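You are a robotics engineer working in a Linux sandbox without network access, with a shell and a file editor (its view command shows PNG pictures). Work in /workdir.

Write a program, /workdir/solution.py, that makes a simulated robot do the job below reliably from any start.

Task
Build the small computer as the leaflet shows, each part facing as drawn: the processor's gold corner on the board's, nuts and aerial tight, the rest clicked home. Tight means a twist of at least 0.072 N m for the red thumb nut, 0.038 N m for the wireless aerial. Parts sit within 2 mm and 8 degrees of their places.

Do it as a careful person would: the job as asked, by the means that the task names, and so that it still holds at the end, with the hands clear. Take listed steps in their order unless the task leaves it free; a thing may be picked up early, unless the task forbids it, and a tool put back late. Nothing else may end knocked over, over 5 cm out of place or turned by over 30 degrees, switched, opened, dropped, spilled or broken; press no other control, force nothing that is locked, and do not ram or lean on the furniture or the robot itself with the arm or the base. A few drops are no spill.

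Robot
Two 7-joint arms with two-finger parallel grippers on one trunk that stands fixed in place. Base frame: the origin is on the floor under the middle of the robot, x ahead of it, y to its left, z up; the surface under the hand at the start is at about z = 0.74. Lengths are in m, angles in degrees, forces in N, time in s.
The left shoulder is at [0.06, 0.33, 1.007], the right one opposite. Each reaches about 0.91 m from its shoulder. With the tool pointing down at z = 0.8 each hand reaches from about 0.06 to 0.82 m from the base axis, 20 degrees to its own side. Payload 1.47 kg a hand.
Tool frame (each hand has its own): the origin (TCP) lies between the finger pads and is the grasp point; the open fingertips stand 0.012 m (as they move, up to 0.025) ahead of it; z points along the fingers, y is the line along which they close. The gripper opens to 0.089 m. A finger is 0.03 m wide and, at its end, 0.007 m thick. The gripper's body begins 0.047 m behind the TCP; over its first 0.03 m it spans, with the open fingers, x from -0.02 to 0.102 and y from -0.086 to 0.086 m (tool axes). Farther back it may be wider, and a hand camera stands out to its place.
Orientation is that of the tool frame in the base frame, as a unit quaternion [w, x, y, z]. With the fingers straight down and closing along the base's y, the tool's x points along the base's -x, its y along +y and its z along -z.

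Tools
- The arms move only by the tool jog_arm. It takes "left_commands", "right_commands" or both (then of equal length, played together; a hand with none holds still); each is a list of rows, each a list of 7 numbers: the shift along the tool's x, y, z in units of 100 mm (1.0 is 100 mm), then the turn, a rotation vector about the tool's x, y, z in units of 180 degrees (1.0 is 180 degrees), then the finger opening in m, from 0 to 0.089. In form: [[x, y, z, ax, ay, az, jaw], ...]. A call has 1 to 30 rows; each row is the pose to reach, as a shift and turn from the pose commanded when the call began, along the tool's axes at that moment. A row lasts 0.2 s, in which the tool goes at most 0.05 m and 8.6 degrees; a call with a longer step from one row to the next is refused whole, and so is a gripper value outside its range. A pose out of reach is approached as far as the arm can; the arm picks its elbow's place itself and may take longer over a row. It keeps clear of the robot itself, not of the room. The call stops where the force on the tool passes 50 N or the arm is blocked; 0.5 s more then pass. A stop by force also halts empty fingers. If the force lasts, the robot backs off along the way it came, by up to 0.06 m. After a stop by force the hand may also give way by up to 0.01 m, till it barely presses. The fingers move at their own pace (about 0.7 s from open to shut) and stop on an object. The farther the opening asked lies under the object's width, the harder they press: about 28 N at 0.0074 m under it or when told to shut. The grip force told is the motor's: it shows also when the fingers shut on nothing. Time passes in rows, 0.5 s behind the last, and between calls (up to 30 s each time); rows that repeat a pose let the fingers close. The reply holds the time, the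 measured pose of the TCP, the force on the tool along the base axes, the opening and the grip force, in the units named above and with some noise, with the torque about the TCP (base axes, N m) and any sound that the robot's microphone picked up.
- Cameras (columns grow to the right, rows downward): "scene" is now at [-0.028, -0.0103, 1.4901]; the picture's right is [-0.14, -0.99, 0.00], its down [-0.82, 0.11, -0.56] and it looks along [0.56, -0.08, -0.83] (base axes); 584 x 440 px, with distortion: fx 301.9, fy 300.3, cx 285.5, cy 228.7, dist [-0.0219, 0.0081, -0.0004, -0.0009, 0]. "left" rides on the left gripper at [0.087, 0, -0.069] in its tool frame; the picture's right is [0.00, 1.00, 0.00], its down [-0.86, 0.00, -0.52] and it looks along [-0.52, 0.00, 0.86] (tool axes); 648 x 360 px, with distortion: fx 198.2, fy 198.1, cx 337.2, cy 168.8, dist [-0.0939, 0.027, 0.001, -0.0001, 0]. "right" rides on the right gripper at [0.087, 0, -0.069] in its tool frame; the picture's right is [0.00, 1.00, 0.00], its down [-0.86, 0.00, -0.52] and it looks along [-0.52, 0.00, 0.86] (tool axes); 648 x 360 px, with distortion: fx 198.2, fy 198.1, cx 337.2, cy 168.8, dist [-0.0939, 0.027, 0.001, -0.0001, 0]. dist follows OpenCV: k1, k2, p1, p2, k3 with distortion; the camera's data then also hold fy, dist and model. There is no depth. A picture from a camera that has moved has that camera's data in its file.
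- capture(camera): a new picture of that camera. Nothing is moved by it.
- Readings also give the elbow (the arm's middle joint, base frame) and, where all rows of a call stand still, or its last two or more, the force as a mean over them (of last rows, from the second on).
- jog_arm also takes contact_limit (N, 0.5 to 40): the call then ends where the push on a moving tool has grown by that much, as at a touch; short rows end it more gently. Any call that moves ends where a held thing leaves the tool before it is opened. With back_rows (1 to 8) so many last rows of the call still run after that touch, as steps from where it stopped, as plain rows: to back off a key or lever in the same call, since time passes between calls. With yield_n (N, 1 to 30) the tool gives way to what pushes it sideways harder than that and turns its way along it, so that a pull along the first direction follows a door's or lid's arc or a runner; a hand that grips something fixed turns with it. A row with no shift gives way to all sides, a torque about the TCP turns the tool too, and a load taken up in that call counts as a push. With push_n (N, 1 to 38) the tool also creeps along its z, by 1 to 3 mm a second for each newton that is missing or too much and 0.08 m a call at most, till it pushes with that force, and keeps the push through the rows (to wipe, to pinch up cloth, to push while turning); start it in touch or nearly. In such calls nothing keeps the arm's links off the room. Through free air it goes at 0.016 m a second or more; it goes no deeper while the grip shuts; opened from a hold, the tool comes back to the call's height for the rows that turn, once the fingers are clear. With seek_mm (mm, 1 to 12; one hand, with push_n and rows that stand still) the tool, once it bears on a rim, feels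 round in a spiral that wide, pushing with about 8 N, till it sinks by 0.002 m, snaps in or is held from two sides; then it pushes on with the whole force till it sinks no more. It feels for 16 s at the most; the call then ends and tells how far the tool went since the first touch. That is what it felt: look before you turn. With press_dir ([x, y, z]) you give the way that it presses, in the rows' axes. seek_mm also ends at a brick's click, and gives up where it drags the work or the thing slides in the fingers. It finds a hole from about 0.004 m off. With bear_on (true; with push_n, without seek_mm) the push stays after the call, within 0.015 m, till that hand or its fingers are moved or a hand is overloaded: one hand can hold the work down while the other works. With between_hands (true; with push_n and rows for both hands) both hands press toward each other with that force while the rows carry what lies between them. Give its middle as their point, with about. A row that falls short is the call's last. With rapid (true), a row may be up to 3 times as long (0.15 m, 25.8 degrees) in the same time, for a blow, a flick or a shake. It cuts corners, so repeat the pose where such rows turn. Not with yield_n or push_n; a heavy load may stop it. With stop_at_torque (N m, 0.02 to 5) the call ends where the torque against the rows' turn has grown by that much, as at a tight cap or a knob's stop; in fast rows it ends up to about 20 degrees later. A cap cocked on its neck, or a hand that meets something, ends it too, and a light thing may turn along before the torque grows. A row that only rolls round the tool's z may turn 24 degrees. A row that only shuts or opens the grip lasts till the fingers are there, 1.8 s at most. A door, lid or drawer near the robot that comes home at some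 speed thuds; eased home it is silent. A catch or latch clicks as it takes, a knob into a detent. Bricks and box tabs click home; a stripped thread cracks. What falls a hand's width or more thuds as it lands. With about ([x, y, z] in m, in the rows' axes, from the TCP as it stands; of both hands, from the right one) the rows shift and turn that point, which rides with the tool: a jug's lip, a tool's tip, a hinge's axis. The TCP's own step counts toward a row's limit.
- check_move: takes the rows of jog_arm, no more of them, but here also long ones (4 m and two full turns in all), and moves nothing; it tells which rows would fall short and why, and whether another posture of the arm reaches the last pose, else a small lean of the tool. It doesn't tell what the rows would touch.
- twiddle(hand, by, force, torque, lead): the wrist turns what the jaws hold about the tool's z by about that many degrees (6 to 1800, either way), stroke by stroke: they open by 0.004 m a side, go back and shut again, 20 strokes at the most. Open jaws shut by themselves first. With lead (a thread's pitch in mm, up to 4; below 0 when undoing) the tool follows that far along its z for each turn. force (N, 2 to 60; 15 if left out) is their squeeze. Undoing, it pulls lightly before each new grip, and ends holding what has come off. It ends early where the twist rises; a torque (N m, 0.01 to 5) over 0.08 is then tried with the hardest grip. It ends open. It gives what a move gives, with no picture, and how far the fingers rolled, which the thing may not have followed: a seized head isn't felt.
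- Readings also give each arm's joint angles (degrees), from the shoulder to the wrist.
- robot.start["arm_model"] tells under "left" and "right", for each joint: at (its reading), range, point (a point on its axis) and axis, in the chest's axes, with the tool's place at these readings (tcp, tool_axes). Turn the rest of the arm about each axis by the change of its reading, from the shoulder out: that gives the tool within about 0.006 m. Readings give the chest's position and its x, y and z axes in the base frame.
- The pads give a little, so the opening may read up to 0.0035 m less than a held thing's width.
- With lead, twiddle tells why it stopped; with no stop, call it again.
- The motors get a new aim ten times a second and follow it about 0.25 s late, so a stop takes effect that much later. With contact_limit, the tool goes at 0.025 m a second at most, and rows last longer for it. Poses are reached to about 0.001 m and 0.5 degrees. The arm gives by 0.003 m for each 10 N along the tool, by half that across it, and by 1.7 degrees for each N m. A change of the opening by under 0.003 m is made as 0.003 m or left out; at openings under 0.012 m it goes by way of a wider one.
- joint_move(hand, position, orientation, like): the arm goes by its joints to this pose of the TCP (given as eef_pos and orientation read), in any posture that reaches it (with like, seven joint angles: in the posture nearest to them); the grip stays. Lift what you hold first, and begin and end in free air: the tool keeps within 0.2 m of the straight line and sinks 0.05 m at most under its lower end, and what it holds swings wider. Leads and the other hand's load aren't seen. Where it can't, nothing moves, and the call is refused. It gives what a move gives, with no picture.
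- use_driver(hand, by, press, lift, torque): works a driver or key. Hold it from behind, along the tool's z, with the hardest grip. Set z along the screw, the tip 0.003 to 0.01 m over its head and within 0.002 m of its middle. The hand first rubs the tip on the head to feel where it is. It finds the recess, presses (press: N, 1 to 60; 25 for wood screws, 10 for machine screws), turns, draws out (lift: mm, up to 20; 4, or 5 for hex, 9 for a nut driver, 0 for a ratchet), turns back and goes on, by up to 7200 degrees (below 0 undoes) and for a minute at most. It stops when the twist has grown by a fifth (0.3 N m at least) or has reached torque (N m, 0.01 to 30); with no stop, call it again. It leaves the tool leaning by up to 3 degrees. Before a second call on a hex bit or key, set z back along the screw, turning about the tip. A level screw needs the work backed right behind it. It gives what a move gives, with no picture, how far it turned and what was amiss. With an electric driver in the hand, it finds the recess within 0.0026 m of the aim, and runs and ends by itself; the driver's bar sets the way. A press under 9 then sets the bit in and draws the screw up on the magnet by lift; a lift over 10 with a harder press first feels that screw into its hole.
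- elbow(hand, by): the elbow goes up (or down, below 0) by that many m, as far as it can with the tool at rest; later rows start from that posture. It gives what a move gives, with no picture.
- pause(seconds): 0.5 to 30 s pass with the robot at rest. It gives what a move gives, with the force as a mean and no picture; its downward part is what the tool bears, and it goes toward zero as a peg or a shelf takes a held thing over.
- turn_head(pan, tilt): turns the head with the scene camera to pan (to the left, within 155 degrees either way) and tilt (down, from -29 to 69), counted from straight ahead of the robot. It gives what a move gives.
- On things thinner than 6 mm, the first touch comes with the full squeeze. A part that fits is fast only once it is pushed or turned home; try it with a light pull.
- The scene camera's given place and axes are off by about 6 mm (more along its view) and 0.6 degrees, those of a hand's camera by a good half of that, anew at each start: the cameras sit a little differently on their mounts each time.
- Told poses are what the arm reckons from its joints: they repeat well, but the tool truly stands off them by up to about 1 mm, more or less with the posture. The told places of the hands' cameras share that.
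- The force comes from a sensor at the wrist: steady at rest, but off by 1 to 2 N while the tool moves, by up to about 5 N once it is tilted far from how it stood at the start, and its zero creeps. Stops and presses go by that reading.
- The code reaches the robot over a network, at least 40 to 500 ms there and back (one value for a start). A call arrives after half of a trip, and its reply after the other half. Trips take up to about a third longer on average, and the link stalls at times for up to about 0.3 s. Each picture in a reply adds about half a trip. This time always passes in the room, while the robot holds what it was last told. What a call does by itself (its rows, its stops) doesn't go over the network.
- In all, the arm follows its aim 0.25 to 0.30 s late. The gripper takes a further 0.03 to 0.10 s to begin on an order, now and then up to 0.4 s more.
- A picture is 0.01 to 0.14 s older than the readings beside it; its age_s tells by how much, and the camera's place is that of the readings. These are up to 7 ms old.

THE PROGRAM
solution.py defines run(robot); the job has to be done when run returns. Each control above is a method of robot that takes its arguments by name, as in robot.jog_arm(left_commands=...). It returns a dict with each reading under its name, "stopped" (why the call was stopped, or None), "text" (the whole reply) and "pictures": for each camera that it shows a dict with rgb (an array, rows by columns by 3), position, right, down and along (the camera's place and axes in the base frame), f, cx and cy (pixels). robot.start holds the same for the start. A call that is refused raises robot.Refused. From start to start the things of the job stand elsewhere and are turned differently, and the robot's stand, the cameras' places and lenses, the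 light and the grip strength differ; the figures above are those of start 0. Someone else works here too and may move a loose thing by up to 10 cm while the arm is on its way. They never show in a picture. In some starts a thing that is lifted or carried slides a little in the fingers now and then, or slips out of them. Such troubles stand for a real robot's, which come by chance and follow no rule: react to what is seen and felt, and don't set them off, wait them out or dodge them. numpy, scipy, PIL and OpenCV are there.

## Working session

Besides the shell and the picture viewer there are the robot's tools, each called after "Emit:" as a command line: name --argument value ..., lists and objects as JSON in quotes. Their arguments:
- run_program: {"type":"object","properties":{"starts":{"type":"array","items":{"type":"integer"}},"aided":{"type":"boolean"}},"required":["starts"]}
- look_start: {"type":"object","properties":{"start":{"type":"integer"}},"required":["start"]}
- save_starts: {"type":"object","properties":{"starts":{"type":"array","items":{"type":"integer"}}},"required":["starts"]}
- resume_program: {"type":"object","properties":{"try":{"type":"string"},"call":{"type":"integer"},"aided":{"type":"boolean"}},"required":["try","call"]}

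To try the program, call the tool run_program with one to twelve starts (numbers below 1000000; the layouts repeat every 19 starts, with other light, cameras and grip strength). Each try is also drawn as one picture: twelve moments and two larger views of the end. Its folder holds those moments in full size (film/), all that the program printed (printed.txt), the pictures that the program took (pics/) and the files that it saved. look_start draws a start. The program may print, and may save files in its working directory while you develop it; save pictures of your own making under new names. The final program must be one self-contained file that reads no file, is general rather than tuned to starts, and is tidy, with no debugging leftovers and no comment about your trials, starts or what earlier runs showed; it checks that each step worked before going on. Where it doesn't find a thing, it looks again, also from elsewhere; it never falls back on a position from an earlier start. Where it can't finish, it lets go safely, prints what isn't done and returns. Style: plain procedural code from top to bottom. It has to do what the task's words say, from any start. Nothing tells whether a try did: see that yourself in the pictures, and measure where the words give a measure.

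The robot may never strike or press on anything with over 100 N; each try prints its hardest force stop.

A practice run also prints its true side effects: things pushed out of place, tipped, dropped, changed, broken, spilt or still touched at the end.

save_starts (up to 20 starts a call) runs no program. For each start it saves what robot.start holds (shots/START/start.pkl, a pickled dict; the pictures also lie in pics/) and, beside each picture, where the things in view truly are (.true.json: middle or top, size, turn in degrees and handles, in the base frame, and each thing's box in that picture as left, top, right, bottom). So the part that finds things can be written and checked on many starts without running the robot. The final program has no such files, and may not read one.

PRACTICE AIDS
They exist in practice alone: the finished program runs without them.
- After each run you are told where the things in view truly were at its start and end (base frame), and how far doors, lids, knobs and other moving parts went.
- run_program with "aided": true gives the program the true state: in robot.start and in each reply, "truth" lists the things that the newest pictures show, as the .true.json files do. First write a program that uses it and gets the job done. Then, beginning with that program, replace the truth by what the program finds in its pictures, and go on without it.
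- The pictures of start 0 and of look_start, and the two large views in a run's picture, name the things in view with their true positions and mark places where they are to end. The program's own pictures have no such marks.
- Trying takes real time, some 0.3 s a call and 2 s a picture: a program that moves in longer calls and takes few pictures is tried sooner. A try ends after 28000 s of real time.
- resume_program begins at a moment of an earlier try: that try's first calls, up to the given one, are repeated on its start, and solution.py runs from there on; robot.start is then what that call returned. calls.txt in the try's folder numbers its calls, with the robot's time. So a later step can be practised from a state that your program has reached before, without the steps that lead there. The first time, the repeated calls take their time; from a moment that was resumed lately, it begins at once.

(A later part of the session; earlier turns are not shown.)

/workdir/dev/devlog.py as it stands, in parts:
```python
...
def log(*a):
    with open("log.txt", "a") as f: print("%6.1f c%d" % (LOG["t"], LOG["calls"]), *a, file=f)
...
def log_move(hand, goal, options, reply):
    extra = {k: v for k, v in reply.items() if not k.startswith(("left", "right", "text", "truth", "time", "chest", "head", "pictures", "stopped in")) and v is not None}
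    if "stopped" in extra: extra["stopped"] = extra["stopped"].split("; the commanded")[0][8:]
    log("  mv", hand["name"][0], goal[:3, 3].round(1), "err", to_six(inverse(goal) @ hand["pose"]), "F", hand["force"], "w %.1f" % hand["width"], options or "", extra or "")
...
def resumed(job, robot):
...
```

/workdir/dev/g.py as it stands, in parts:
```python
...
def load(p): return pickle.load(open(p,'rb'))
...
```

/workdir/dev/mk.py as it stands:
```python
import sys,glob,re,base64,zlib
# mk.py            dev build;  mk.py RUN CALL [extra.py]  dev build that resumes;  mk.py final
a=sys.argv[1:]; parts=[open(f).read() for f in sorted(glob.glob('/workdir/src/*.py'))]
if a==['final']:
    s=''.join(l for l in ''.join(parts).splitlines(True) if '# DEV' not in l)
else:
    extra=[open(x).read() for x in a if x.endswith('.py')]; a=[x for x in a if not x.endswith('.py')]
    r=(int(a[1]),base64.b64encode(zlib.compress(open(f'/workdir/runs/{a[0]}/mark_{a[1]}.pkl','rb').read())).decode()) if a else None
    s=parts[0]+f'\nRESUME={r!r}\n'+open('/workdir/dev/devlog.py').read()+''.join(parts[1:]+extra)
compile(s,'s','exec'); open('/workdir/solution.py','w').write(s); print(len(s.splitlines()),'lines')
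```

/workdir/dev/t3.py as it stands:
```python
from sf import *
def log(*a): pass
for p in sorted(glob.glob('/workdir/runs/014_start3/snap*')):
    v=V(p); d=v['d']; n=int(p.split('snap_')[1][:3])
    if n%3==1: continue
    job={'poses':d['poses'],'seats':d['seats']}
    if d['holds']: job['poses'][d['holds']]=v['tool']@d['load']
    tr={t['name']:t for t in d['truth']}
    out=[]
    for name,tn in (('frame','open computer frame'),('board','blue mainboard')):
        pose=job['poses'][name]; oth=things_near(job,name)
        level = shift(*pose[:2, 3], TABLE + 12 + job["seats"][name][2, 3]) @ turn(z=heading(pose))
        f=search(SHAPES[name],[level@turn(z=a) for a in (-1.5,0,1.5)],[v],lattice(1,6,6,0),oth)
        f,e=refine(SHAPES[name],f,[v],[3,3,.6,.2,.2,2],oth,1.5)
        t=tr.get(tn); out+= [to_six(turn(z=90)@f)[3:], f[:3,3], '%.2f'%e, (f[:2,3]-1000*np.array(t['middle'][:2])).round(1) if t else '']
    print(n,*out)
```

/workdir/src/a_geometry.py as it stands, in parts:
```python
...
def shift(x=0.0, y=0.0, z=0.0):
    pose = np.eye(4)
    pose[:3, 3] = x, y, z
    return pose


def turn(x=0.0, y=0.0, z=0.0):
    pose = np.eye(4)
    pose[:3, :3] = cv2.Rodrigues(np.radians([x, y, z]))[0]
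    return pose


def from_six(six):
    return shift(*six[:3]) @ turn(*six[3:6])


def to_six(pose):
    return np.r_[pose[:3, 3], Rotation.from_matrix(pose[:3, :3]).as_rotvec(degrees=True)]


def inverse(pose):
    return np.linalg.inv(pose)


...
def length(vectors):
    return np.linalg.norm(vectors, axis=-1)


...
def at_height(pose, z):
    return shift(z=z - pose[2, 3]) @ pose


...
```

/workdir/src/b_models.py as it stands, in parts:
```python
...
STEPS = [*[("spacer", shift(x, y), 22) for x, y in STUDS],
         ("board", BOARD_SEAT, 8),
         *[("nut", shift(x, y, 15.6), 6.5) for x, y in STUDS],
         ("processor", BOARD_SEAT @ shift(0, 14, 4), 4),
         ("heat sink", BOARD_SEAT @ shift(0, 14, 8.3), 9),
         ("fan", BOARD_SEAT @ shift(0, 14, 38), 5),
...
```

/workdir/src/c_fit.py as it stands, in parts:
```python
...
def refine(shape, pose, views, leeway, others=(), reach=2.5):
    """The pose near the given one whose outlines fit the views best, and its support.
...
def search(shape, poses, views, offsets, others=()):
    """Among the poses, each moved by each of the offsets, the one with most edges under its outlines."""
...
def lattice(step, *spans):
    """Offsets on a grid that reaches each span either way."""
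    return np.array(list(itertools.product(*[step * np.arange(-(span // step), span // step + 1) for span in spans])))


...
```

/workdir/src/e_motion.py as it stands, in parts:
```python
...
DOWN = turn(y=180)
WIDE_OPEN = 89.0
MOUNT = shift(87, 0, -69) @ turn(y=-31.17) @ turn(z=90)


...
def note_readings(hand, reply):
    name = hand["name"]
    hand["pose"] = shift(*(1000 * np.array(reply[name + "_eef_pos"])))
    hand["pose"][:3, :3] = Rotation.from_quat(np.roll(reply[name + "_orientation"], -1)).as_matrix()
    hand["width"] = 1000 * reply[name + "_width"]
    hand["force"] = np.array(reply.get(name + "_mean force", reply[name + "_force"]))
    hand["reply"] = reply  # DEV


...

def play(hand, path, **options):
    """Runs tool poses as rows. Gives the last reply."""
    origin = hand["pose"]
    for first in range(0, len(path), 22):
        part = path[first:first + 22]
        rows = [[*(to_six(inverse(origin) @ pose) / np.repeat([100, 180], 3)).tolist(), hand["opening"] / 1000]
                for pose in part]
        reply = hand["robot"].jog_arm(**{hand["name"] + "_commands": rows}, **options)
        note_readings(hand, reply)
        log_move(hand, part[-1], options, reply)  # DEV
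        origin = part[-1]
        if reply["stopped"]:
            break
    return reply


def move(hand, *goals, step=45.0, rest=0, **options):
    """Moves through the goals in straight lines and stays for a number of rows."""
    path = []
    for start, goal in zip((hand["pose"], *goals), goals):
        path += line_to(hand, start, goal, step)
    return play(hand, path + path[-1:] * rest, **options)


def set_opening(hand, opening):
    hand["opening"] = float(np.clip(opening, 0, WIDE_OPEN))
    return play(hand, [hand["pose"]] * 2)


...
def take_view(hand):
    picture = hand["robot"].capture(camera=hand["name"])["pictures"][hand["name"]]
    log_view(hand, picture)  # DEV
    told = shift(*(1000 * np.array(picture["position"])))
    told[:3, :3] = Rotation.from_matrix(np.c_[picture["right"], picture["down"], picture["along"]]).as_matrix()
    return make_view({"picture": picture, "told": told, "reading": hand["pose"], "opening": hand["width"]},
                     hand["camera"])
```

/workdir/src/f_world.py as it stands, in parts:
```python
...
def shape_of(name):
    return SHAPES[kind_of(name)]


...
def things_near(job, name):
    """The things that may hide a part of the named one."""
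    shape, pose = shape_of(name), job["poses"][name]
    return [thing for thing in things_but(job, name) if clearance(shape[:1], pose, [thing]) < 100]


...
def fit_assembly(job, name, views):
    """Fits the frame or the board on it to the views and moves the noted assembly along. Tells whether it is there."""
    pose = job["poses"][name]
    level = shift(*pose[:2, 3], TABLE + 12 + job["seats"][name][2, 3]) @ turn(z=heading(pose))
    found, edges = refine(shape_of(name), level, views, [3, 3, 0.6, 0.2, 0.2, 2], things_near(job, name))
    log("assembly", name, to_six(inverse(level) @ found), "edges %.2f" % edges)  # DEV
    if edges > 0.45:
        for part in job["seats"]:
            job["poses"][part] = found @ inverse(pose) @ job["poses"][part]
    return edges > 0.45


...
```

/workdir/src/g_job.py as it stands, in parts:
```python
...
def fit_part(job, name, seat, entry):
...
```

```bash
cd /workdir/dev && export OMP_NUM_THREADS=1 && sed -i "s/'middle'/'centre'/" t3.py && python3 t3.py | sed 's/  */ /g'; python3 - <<'E'
from sf import *
seen={}
for p in sorted(glob.glob('/workdir/runs/014_start3/snap*')):
    for t in load(p)['truth']:
        k=(t['name'],tuple(t['foot_top_z']))
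        if k not in seen: seen[k]=1; print(p[-18:],t['name'],t['size'],t['foot_top_z'],t.get('tilt'),[k for k in t if k not in ('name','centre','size','yaw','tilt','foot_top_z')])
E
```

```text
0 [ 0.03 -0.02 0.18] [397.16 -13.84 751.79] 0.98 [0.2 0.2] [ 0.04 -0.12 0.22] [396.43 5.71 767.63] 0.94 [ 0.4 -0.3]
2 [-0.04 0.01 0.23] [397.11 -13.9 751.87] 0.95 [0.1 0.1] [ 0. -0.07 0.26] [396.49 6.21 767.48] 0.92 [0.5 0.2]
3 [-0.05 -0.01 -0.42] [395.02 -13.45 751.99] 0.95 [ 0. -0.4] [ 0.09 -0.17 -0.45] [394.77 6.68 767.4 ] 0.92 [-0.2 -0.3]
5 [-0.11 0.12 -0.46] [394.48 -13.14 751.9 ] 0.82 [-0.5 -0.1] [-0. -0. -0.36] [394.03 6.59 767.53] 0.71 [-1. -0.4]
6 [-0.02 0.05 -1.15] [391.14 -12.83 751.85] 0.93 [0.1 0.2] [ 0.05 0.02 -1.01] [391.09 7.05 767.79] 0.80 [0.1 0. ]
8 [ 0.03 0.01 -0.81] [390.94 -12.8 751.99] 0.83 [-0.1 0.2] [ 0.03 0. -0.94] [391.1 6.89 767.45] 0.61 [ 0.1 -0.1]
9 [-0.03 -0.02 -0.9 ] [390.89 -13.37 752.04] 0.98 [-0.1 -0.4] [-0.11 -0.07 -0.88] [390.39 6.61 767.68] 0.90 [ 0.4 -0.4]
11 [-0.04 0.1 -1.23] [389.24 -12.68 752.36] 0.82 [-1.8 0.3] [ 0.01 -0.02 -1.08] [389.69 7.1 767.74] 0.78 [-0.3 0.1]
12 [-0.01 0.02 -1.2 ] [389.12 -12.54 751.86] 0.99 [-1.9 0.5] [-0.18 0.17 -1.13] [389.25 7.17 767.65] 0.77 [-0.7 0.2]
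14 [-0.15 0.09 -1.12] [390.11 -11.5 752.99] 0.94 [-0.9 1.5] [-0.18 0.12 -1.17] [390.26 8.26 768.99] 0.82 [0.3 1.3]
15 [-0.12 0.09 -0.29] [388.11 -14.25 752.97] 0.95 [-0.9 0.8] [-0.13 0.11 -0.29] [388.06 5.54 768.99] 0.77 [0.1 0.5]
17 [-0.04 0.08 -0.42] [387.22 -14.69 752.13] 0.98 [-1.8 0.3] [-0.21 0.04 -0.29] [387.17 4.98 767.97] 0.77 [-0.8 -0. ]
18 [-0.01 0.03 -0.31] [387.68 -17.07 752.01] 0.98 [-1.3 -0.1] [-0.07 -0.09 -0.18] [387.77 2.62 767.81] 0.76 [-1.2 0.6]
20 [-0.04 -0.01 -0.35] [387.74 -17.38 751.86] 0.97 [-1.3 -0.4] [-0.16 0.05 -0.18] [387.55 2.25 767.92] 0.88 [-1.5 0.2]
21 [-0.08 0.01 -0.32] [388.52 -17.7 751.78] 0.98 [-1.5 0.3] [-0.03 -0.02 -0.17] [388.41 1.89 767.54] 0.83 [-0.6 -0.1]
23 [-0.14 0.02 -0.32] [388.75 -17.77 751.44] 0.97 [-1.2 0.2] [-0.09 -0.03 -0.19] [388.47 1.86 767.52] 0.90 [-0.5 -0.1]
24 [-0.11 -0.01 0.5 ] [390.68 -20.89 751.9 ] 0.97 [-1.3 0.1] [-0.05 0. 0.7 ] [390.2 -1.37 767.76] 0.88 [-0.8 -0.4]
26 [-0.16 0.04 0.49] [391.66 -20.43 752.07] 0.90 [-0.3 0.6] [-0.08 0.09 0.63] [390.61 -0.67 768.12] 0.69 [-0.4 0.3]
27 [-0.23 0.04 0.48] [391.51 -20.25 752.3 ] 0.95 [-0.5 0.7] [-0.07 0.11 0.61] [390.71 -0.6 768.34] 0.64 [-0.3 0.4]
29 [-0.01 0.02 0.53] [391.13 -19.6 752.15] 0.85 [-0.9 1.4] [ 0.03 -0.01 0.47] [390.57 1.56 767.57] 0.65 [-0.4 2.6]
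30 [-0.02 0.01 0.24] [390.19 -19.75 752.11] 0.96 [-0.8 1.2] [0. 0.01 0.26] [389.94 0.43 767.99] 0.75 [-0.1 1.4]
32 [-0.03 0.03 0.1 ] [390.58 -20.43 752.1 ] 0.81 [-0.4 0.6] [-0.03 0.03 0.15] [389.95 -0.52 768.28] 0.70 [-0. 0.5]
33 [-0.04 0.06 -0.01] [390.85 -20.63 752.04] 0.87 [-0.2 0.4] [-0.05 0.02 0.1 ] [390.2 -0.66 768.38] 0.70 [0.2 0.3]
art3/snap_000_.pkl open computer frame [0.25, 0.2, 0.035] [0.74, 0.775] 0 []
art3/snap_000_.pkl blue mainboard [0.17, 0.17, 0.032] [0.766, 0.798] 0 []
art3/snap_000_.pkl new processor [0.038, 0.038, 0.005] [0.754, 0.759] 0 []
art3/snap_000_.pkl black spacer [0.013, 0.013, 0.014] [0.752, 0.766] 0 []
art3/snap_000_.pkl red thumb nut [0.016, 0.016, 0.013] [0.74, 0.753] 0 []
art3/snap_000_.pkl red thumb nut [0.016, 0.016, 0.013] [0.767, 0.781] 0 []
art3/snap_000_.pkl short memory module [0.068, 0.004, 0.03] [0.746, 0.776] 0 []
art3/snap_000_.pkl finned heat sink [0.084, 0.054, 0.035] [0.74, 0.775] 0 []
art3/snap_000_.pkl small cooling fan [0.05, 0.05, 0.015] [0.74, 0.755] 0 []
art3/snap_000_.pkl yellow power module [0.01, 0.05, 0.04] [0.744, 0.784] 0 []
art3/snap_000_.pkl red graphics card [0.018, 0.107, 0.07] [0.737, 0.758] 90 []
art3/snap_000_.pkl slim system drive [0.007, 0.07, 0.1] [0.744, 0.844] 0 []
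snap_002_nut_2.pkl red thumb nut [0.016, 0.016, 0.013] [0.788, 0.801] 0 []
snap_005_nut_3.pkl red thumb nut [0.016, 0.016, 0.013] [0.787, 0.8] 0 []
snap_006_nut_3.pkl red thumb nut [0.016, 0.016, 0.013] [0.767, 0.78] 0 []
snap_009_nut_4.pkl red thumb nut [0.016, 0.016, 0.013] [0.768, 0.781] 0 []
_011_processor.pkl new processor [0.038, 0.038, 0.005] [0.789, 0.794] 0 []
_012_processor.pkl new processor [0.038, 0.038, 0.005] [0.771, 0.776] 0 []
_014_heat_sink.pkl finned heat sink [0.084, 0.054, 0.035] [0.796, 0.835] 2 []
_015_heat_sink.pkl finned heat sink [0.084, 0.054, 0.035] [0.776, 0.811] 0 []
3/snap_017_fan.pkl small cooling fan [0.05, 0.05, 0.015] [0.826, 0.842] 1 []
3/snap_018_fan.pkl small cooling fan [0.05, 0.05, 0.015] [0.806, 0.821] 0 []
p_020_memory_1.pkl short memory module [0.068, 0.004, 0.03] [0.789, 0.819] 0 []
p_021_memory_1.pkl short memory module [0.068, 0.004, 0.03] [0.769, 0.805] 5 []
p_023_memory_2.pkl short memory module [0.068, 0.004, 0.03] [0.788, 0.819] 1 []
p_024_memory_2.pkl short memory module [0.068, 0.004, 0.03] [0.77, 0.805] 5 []
p_024_memory_2.pkl short memory module [0.068, 0.004, 0.03] [0.77, 0.8] 0 []
6_power_module.pkl yellow power module [0.01, 0.05, 0.04] [0.794, 0.834] 0 []
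7_power_module.pkl yellow power module [0.01, 0.05, 0.04] [0.77, 0.81] 0 []
nap_030_aerial.pkl short memory module [0.068, 0.004, 0.03] [0.775, 0.779] 90 []
snap_032_drive.pkl slim system drive [0.007, 0.07, 0.1] [0.789, 0.889] 0 []
snap_033_drive.pkl slim system drive [0.007, 0.07, 0.1] [0.755, 0.855] 0 []
```

```bash
cd /workdir && python3 - <<'E'
p='src/e_motion.py'; s=open(p).read()
a=s.index('def play('); b=s.index('def move(')
s=s[:a]+'''def play(hand, path, **options):
    """Runs tool poses as rows, which count from the pose that the arm last aimed at. Gives the last reply."""
    for first in range(0, len(path), 22):
        part, before = path[first:first + 22], hand["pose"]
        rows = [[*(to_six(inverse(hand["aim"]) @ pose) / np.repeat([100, 180], 3)).tolist(), hand["opening"] / 1000]
                for pose in part]
        reply = hand["robot"].jog_arm(**{hand["name"] + "_commands": rows}, **options)
        note_readings(hand, reply)
        log_move(hand, part[-1], options, reply)  # DEV
        miss = to_six(inverse(hand["aim"]) @ part[-1])
        faith = 0.7 if length(to_six(inverse(before) @ hand["pose"])) > 2 else 1
        hand["aim"] = hand["aim"] @ from_six(faith * miss * (abs(miss) < np.repeat([1.5, 0.8], 3)))
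        if reply["stopped"]:
            break
    return reply


'''+s[b:]
s=s.replace('''    hand["reply"] = reply  # DEV''','''    hand["torque"] = 1000 * np.array(reply[name + "_wrist_torque"])
    hand["aim"] = hand["pose"] @ shift(*(-GIVE * (hand["force"] @ hand["pose"][:3, :3])))
    hand["reply"] = reply  # DEV''')
s=s.replace('''WIDE_OPEN = 89.0
''','''WIDE_OPEN = 89.0
GIVE = np.array([0.15, 0.15, 0.3])
''')
s=s.replace('return play(hand, [hand["pose"]] * 2)','return play(hand, [hand["aim"]] * 2)')
s=s.replace('zip((hand["pose"], *goals), goals)','zip((hand["aim"], *goals), goals)')
open(p,'w').write(s)
E
cat > dev/x1.py <<'E'

def seat_part(job, hand, seat, entry, tool):
    top = shift(z=9) @ tool
    log("load", to_six(hand["load"]), "tool x", tool[:3, 0])
    for dx, dy in [(x, 0) for x in (-3, -2.2, -1.5, -0.7, 0, 0.7, 1.5, 2.2, 3)] + [(x, y) for x in (-1.8, 1.8) for y in (-2, -1.3, -0.7, 0.7, 1.3, 2)]:
        move(hand, at_height(hand["aim"], top[2, 3]), top @ shift(dx, dy), step=3, rest=2)
        t0 = hand["torque"]; f0 = hand["force"]
        move(hand, tool @ shift(dx, dy, -1.8), step=1, contact_limit=2.5)
        a = to_six(inverse(tool) @ hand["pose"])[:3]
        play(hand, [hand["aim"]] * 5, push_n=3)
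        log("probe", dx, dy, a, to_six(inverse(tool) @ hand["pose"])[:3], (hand["force"] - f0) @ tool[:3, :3], (hand["torque"] - t0) @ tool[:3, :3])
    move(hand, at_height(hand["aim"], top[2, 3] + 10)); take_view(hand)
    raise SystemExit
E
python3 dev/mk.py 014_start3 291 dev/x1.py
```

```text
1137 lines
```

Emit:
resume_program --try "014_start3" --call 291 --aided true

```text
start 3: the program ran to its end; ended at 1281 s after 70 calls; force stops 2, the hardest at 72 N; side effects: none; picture: runs/017_start3/film.png
truly, at the start (base frame, m): open computer frame middle [0.397, -0.014, 0.757], turned -90.0 degrees; blue mainboard middle [0.432, 0.23, 0.781], turned -90.0 degrees; new processor middle [0.272, -0.205, 0.756], turned -90.0 degrees; black spacer middle [0.561, 0.177, 0.747], turned -7.0 degrees; black spacer middle [0.55, 0.265, 0.747], turned -28.0 degrees; black spacer middle [0.212, 0.322, 0.747], turned -24.0 degrees; black spacer middle [0.359, 0.326, 0.747], turned 170.0 degrees; red thumb nut middle [0.228, 0.139, 0.746], turned 35.0 degrees; red thumb nut middle [0.536, 0.09, 0.746], turned 162.0 degrees; red thumb nut middle [0.255, -0.001, 0.746], turned 160.0 degrees; red thumb nut middle [0.197, 0.095, 0.746], turned -98.0 degrees; short memory module middle [0.363, -0.235, 0.761], turned -90.0 degrees; short memory module middle [0.409, -0.235, 0.761], turned -90.0 degrees; finned heat sink middle [0.26, -0.366, 0.757], turned -69.0 degrees; small cooling fan middle [0.344, -0.505, 0.747], turned 76.0 degrees; yellow power module middle [0.475, -0.215, 0.764], turned -90.0 degrees
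truly, at the end (base frame, m): open computer frame middle [0.39, -0.007, 0.757], turned -92.0 degrees; blue mainboard middle [0.39, 0.012, 0.782], turned -92.0 degrees; new processor middle [0.404, 0.012, 0.774], turned -92.0 degrees; black spacer middle [0.317, 0.092, 0.759], turned 63.0 degrees; black spacer middle [0.471, 0.086, 0.759], turned -73.0 degrees; red thumb nut middle [0.311, -0.061, 0.774], turned -35.0 degrees; red thumb nut middle [0.317, 0.093, 0.774], turned -90.0 degrees; red thumb nut middle [0.465, -0.068, 0.774], turned 122.0 degrees; red thumb nut middle [0.471, 0.086, 0.774], turned -22.0 degrees; short memory module middle [0.363, -0.235, 0.761], turned -90.0 degrees; short memory module middle [0.409, -0.235, 0.761], turned -90.0 degrees; finned heat sink middle [0.243, -0.254, 0.767], turned -17.0 degrees; small cooling fan middle [0.344, -0.505, 0.747], turned 76.0 degrees; yellow power module middle [0.475, -0.215, 0.764], turned -90.0 degrees; red graphics card middle [0.238, -0.098, 0.747], turned 91.0 degrees; slim system drive middle [0.407, -0.398, 0.794], turned -90.0 degrees
```

```bash
cd /workdir && grep -E "probe|load|heard" runs/017_start3/log.txt | sed 's/  */ /g' | cut -c1-200
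```

```text
 0.0 c291 load [ 0.04 0. 34.65 -0. -179.57 -0. ] tool x [ 0. 1. -0.01]
1145.0 c299 probe -3 0 [-3.19 -0.25 -2.08] [-2.75 -0.13 3.62] [-0.05 -0.25 0.01] [-39.97 30.1 -9.82]
1151.6 c302 probe -2.2 0 [-2.19 -0.35 -1.78] [-2.04 -0.13 4.02] [ 0.01 -0.12 0. ] [-40.03 10.1 -9.76]
1158.3 c305 probe -1.5 0 [-1.68 0.25 -1.49] [-1.44 0.27 4.31] [-0.07 0.03 -0.23] [-30. 20.07 -9.85]
1165.0 c308 probe -0.7 0 [-0.49 0.34 -2.5 ] [-0.74 0.46 3.81] [ 0.18 -0.07 -0.07] [-30.03 10.07 -9.83]
1171.7 c311 probe 0 0 [ 0.01 -0.76 -2.1 ] [-0.25 -0.44 3.9 ] [ 0.17 -0.12 0.02] [-10.1 -29.97 0.16]
1178.4 c314 probe 0.7 0 [ 0.11 0.34 -2.2 ] [ 0.65 -0.54 3.1 ] [ 0.1 -0.07 -0.16] [-70.3 -49.83 -19.38]
1185.1 c317 probe 1.5 0 [ 1.42 0.04 -1.51] [1.75 0.35 3.29] [ 0.12 0.03 -0.15] [-10.16 -30. -9.84]
1191.8 c320 probe 2.2 0 [ 2.52 -0.26 -1.31] [2.85 0.15 3.38] [ 0.31 0.11 -0.08] [ 19.87 -40.06 -0.02]
1198.5 c323 probe 3 0 [ 3.02 -0.06 -0.92] [3.25 0.15 3.48] [ 0.13 0.13 -0.35] [ 29.83 -30.13 -10.12]
1205.5 c326 probe -1.8 -2 [-2.39 -1.95 -1.88] [-2.05 -1.73 3.52] [-0.05 0.16 -0.14] [20.1 29.93 -0.22]
1212.2 c329 probe -1.8 -1.3 [-1.69 -1.45 -1.88] [-1.65 -1.53 4.52] [-0.01 0.06 0.17] [10.06 19.97 -0.13]
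1218.9 c332 probe -1.8 -0.7 [-1.49 -0.25 -2.19] [-1.55 -0.34 3.61] [ 0.04 0.11 -0.25] [ 29.93 -0.13 -10.2 ]
1225.6 c335 probe -1.8 0.7 [-1.78 0.35 -1.49] [-1.74 0.47 4.01] [0.2 0.05 0.07] [-10.19 -59.97 0.24]
1232.3 c338 probe -1.8 1.3 [-2.18 1.55 -1.89] [-1.75 1.66 3.01] [ 0.03 0.27 -0.49] [ 30.03 29.87 -10.29]
1239.0 c341 probe -1.8 2 [-2.07 2.35 -1.29] [-2.03 2.57 4.41] [-0.19 -0.21 -0.16] [-29.87 60.07 -9.97]
1246.1 c344 probe 1.8 -2 [ 1.71 -1.96 -2.2 ] [ 2.15 -1.85 3.59] [-0.07 -0.18 -0.29] [-29.93 20.1 0.14]
1252.8 c347 probe 1.8 -1.3 [ 2.21 -1.76 -2.11] [ 2.35 -1.25 3.89] [0.19 0.2 0.24] [ 39.87 -40.13 -0.15]
1259.5 c350 probe 1.8 -0.7 [ 1.61 -1.06 -1.51] [ 1.56 -0.34 4.19] [0.19 0.06 0.02] [-30.03 10.07 -9.83]
1266.1 c353 probe 1.8 0.7 [ 1.52 0.34 -2.01] [1.35 0.55 3.29] [-0.09 0.06 -0.11] [ 29.93 -0.13 -10.2 ]
1272.8 c356 probe 1.8 1.3 [ 2.32 1.24 -1.82] [2.26 1.25 4.28] [ 0.09 0.08 -0.14] [ -0.07 -0.03 -10. ]
1279.5 c359 probe 1.8 2 [ 2.02 2.04 -2.42] [1.76 1.95 3.58] [-0. 0.06 -0.06] [-10. 20. -9.99]
```

```bash
cd /workdir
cat >> dev/x1.py <<'E'

def run(robot):
    job = resumed(None, robot)
    kind, seat, entry = STEPS[12]
    fit_part(job, "memory 1", seat, entry)
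E
python3 - <<'E'
p='/workdir/src/f_world.py'; s=open(p).read()
s=s.replace('''    found, edges = refine(shape_of(name), level, views, [3, 3, 0.6, 0.2, 0.2, 2], things_near(job, name))''','''    others = things_near(job, name)
    found = search(shape_of(name), [level @ turn(z=yaw) for yaw in (-2, 0, 2)], views, lattice(1, 8, 8, 0), others)
    found, edges = refine(shape_of(name), found, views, [3, 3, 0.6, 0.2, 0.2, 2], others, 1.5)''')
open(p,'w').write(s)
E
python3 dev/mk.py 013_start3 134 dev/x1.py
```

```text
1144 lines
```

Emit:
resume_program --try "013_start3" --call 134 --aided true

```text
start 3: the program ran to its end; ended at 414 s after 78 calls; force stops 0; side effects: wj pc memory0 is still touched; picture: runs/018_start3/film.png
truly, at the start (base frame, m): open computer frame middle [0.397, -0.014, 0.757], turned -90.0 degrees; blue mainboard middle [0.432, 0.23, 0.781], turned -90.0 degrees; new processor middle [0.272, -0.205, 0.756], turned -90.0 degrees; black spacer middle [0.561, 0.177, 0.747], turned -7.0 degrees; black spacer middle [0.55, 0.265, 0.747], turned -28.0 degrees; black spacer middle [0.212, 0.322, 0.747], turned -24.0 degrees; black spacer middle [0.359, 0.326, 0.747], turned 170.0 degrees; red thumb nut middle [0.228, 0.139, 0.746], turned 35.0 degrees; red thumb nut middle [0.536, 0.09, 0.746], turned 162.0 degrees; red thumb nut middle [0.255, -0.001, 0.746], turned 160.0 degrees; red thumb nut middle [0.197, 0.095, 0.746], turned -98.0 degrees; short memory module middle [0.363, -0.235, 0.761], turned -90.0 degrees; short memory module middle [0.409, -0.235, 0.761], turned -90.0 degrees; finned heat sink middle [0.26, -0.366, 0.757], turned -69.0 degrees; small cooling fan middle [0.344, -0.505, 0.747],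 turned 76.0 degrees; yellow power module middle [0.475, -0.215, 0.764], turned -90.0 degrees
truly, at the end (base frame, m): open computer frame middle [0.397, -0.014, 0.757], turned -90.0 degrees; blue mainboard middle [0.398, 0.007, 0.782], turned -90.0 degrees; new processor middle [0.272, -0.205, 0.756], turned -90.0 degrees; red thumb nut middle [0.228, 0.139, 0.746], turned 35.0 degrees; red thumb nut middle [0.536, 0.09, 0.746], turned 162.0 degrees; red thumb nut middle [0.255, -0.001, 0.746], turned 160.0 degrees; red thumb nut middle [0.197, 0.095, 0.746], turned -98.0 degrees; short memory module middle [0.358, 0.007, 0.803], turned -90.0 degrees; short memory module middle [0.409, -0.235, 0.761], turned -90.0 degrees; finned heat sink middle [0.26, -0.366, 0.757], turned -69.0 degrees; small cooling fan middle [0.344, -0.505, 0.747], turned 76.0 degrees; yellow power module middle [0.475, -0.215, 0.764], turned -90.0 degrees; red graphics card middle [0.238, -0.098, 0.747], turned 91.0 degrees; slim system drive middle [0.407, -0.398, 0.794], turned -90.0 degrees; wireless aerial middle [0.487, -0.27, 0.796], turned -90.0 degrees; leaflet middle [0.72, 0.018, 0.873], turned -101.0 degrees
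```

```bash
cd /workdir && grep -E "probe|load|heard|fit|assem" runs/018_start3/log.txt | sed 's/  */ /g' | cut -c1-200
```

```text
 276.6 c137 fit memory 1 [-0.56 -0.89 0. 0. -0.11 -1.95] edges 0.52 colours 0.50
 287.3 c144 load memory 1 [-0.37 0.09 -0.22 0.01 0.07 0.13] edges 0.60 colours 0.50 4.0
 287.3 c144 assembly board [-0.29 -0.73 0.16 -0.15 0.02 -0.36] edges 0.84
 290.8 c147 load [ -0.15 0. 35.75 -0. -179.96 -0. ] tool x [-0. 1. -0.]
 296.5 c150 probe -3 0 [-3.5 0.04 -5.38] [-3.3 0.24 -5.18] [-0.19 -0.53 -2.91] [ -19.81 -140. 10.38]
 301.8 c153 probe -2.2 0 [-2.2 0.04 -5.28] [-1.9 0.14 -4.98] [-0.09 0.27 -2.78] [ 100.17 -119.81 20.28]
 307.1 c156 probe -1.5 0 [-1.4 0.24 -5.18] [-1.2 0.34 -5.08] [-0.69 -0.46 -3.19] [ 30.17 -119.91 20.31]
 312.4 c159 probe -0.7 0 [-1.3 -0.26 -4.88] [-0.7 0.34 -5.08] [-0.31 -0.38 -3.04] [ 10.23 -169.96 10.45]
 318.6 c162 probe 0 0 [ 0.3 0.45 -1.58] [ 0.5 0.65 -1.38] [-0.16 -0.62 -2.73] [-10.1 69.96 -10.18]
 324.7 c165 probe 0.7 0 [ 0.9 0.25 -1.68] [ 1. 0.25 -1.58] [-0.3 0.04 -2.66] [19.96 30.03 -0.09]
 331.1 c168 probe 1.5 0 [ 1.2 0.25 -1.48] [ 1.4 0.25 -1.48] [-0.89 0.01 -3.07] [ -0.19 140. -0.38]
 337.5 c171 probe 2.2 0 [ 2. -0.05 -1.78] [ 2. -0.05 -1.78] [-1.4 -0.44 -2.92] [-40.07 49.95 -0.12]
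 343.2 c174 probe 3 0 [ 2.3 0.25 -4.88] [ 2.5 0.05 -5.08] [-3.22 -0.71 -2.86] [ 0.09 -59.95 20.16]
 349.1 c177 probe -1.8 -2 [-0.9 -2.66 -5.97] [-1.3 -1.96 -5.77] [-0.68 -0.47 -3. ] [ -0.16 109.92 -30.3 ]
 354.5 c180 probe -1.8 -1.3 [-1.5 -0.76 -5.38] [-1.2 -0.96 -5.38] [-0.44 1.76 -2.86] [-109.85 -100.01 50.32]
 359.9 c183 probe -1.8 -0.7 [-1.9 -0.76 -5.38] [-1.6 -0.86 -5.38] [-0.64 -0.29 -3.08] [ -9.83 -130.01 0.35]
 365.3 c186 probe -1.8 0.7 [-1.6 -0.06 -5.38] [-1.5 -0.06 -5.18] [-0.82 -0.72 -3.12] [ -29.85 -110.04 0.31]
 370.8 c189 probe -1.8 1.3 [-2.1 1.04 -5.48] [-1.9 0.94 -5.28] [-0.6 -0.57 -2.92] [ 0.12 -100.08 -29.73]
 376.1 c192 probe -1.8 2 [-1.9 2.04 -5.98] [-1.5 2.54 -5.78] [-0.48 -0.45 -2.94] [ -0.2 150. -0.4]
 381.9 c195 probe 1.8 -2 [ 1.7 -2.36 -6.07] [ 1.5 -2.16 -5.97] [-0.23 -0.71 -3.19] [ -0.1 69.95 -20.19]
 387.3 c198 probe 1.8 -1.3 [ 1.9 -1.06 -5.88] [ 1.2 -0.45 -1.98] [ 0.39 1.61 -0.66] [-110. -30.36 -79.87]
 393.6 c201 probe 1.8 -0.7 [ 1.7 -0.25 -2.28] [ 1.7 -0.25 -1.38] [-1.35 -0.1 -3.11] [-50.06 49.96 9.89]
 400.0 c204 probe 1.8 0.7 [ 1.8 0.45 -1.88] [ 1.9 0.55 -1.68] [-1.29 -0.86 -3.49] [ 29.93 50.01 -10.15]
 406.5 c207 probe 1.8 1.3 [ 1.7 1.05 -1.68] [ 1.7 1.15 -1.58] [-1.72 -0.82 -3.12] [ 29.89 69.96 -30.2 ]
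 412.3 c210 probe 1.8 2 [ 1.9 1.45 -4.18] [ 1.7 1.65 -1.28] [-1.23 -0.88 -2.29] [ 19.88 79.95 -30.22]
```

```bash
cd /workdir && grep -E " c(257|258|259|276|277|278|312|313|314|330|331|332|368|369|370) +mv" runs/014_start3/log.txt | sed 's/  */ /g' | cut -c1-200; grep -A26 "^c330 " runs/014_start3/texts.txt | grep -v "^left\|^chest\|^head" | head -14
```

```text
1058.9 c257 mv r [402. 6.9 815.5] err [ 2.73 0.16 8.49 -0.11 0.34 -0.12] F [-10.79 -4.99 27.76] w 54.0 {'push_n': 36} {'heard': 'snap'}
1061.0 c258 mv r [404.7 6.8 807. ] err [ 0. -0.2 -0.4 -0. -0. 0. ] F [-0.34 0.32 1. ] w 62.4 
1062.7 c259 mv r [404.6 6.7 852.4] err [-0.24 3.23 16.38 -0.23 -0.11 0. ] F [-0.2 -0.1 0.1] w 62.4 
1098.8 c276 mv r [402. 2.1 833. ] err [ 1.14 -0.07 4.52 0. -0.32 -0.08] F [ -7. -12.99 28.91] w 50.0 {'push_n': 36} {'heard': 'snap'}
1100.9 c277 mv r [401.9 3.3 828.5] err [-0.1 -0.1 -0.3 0. 0. 0. ] F [-0.09 -0.38 0.18] w 58.0 
1102.6 c278 mv r [401.9 2.8 873.8] err [ 0.16 -0.19 14.5 -0. 0.49 0.08] F [-0.3 0. 0.3] w 58.0 
1183.8 c312 mv r [326. 2.9 806.8] err [ 0.48 0.15 4.6 -0.07 -0.73 0.48] F [ -2.16 -17.57 31.45] w 4.0 {'push_n': 36} {'heard': 'snap'}
1186.0 c313 mv r [326.2 3.4 802.2] err [-0.2 -0. -0.1 0.24 0.08 -0. ] F [ 0.18 -0.37 0.34] w 12.0 
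1187.9 c314 mv r [325.7 3.6 847.3] err [ 2.59 -2.75 11.34 -0.01 0.49 -0.48] F [ 0. -0.3 0.4] w 12.0 
1217.7 c330 mv r [392.5 -66.4 815.6] err [-0.01 -0.61 4.31 -0.57 -0.12 -0.11] F [-9.5 -9.18 30.2 ] w 8.4 {'push_n': 36} {'heard': 'snap'}
1219.8 c331 mv r [392.5 -65.7 811.3] err [-0. 0.2 -0. -0. 0. 0.11] F [-0.24 -0.1 0.25] w 16.4 
1221.5 c332 mv r [392.4 -66.4 856.3] err [-0.25 0.77 12.89 0.57 0.12 -0. ] F [-0.1 -0.3 0.1] w 16.4 
1351.5 c368 mv r [ 351.4 -122.8 846.7] err [ 0.21 -0.1 1.1 -0.12 -0.11 -0.11] F [ -7.77 -11.45 31.12] w 7.2 {'push_n': 36} {'heard': 'snap'}
1353.2 c369 mv r [ 351.6 -122.7 845.6] err [ 1. 0.5 -0.01 0.11 0.11 -0.12] F [ 0.01 -0.25 0.62] w 14.8 
1355.1 c370 mv r [ 353. -123.2 890.6] err [-1.86 -0.8 12.91 0. -0. -0. ] F [ 0. -0.4 0.4] w 14.8 
c330 jog_arm time: 1217.7
right_eef_pos: [0.3925, -0.0657, 0.8113]
right_orientation: [-0.005, 1.0, 0.01, 0.001]
right_force: [-11.5, -11.8, 36.9]
right_mean force: [-9.5, -9.18, 30.2]
right_wrist_torque: [-0.4, 0.2, -0.03]
right_width: 0.0084
right_grasp_force: 28.1
right_joint angles: [149.2, -19.1, -111.6, 136.8, -28.2, 39.0, 57.8]
right_elbow: [0.1831, -0.347, 1.278]
right joints allow a turn about the tool's z of: [130.0, -260.0]
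heard: snap
c331 jog_arm time: 1219.8
```

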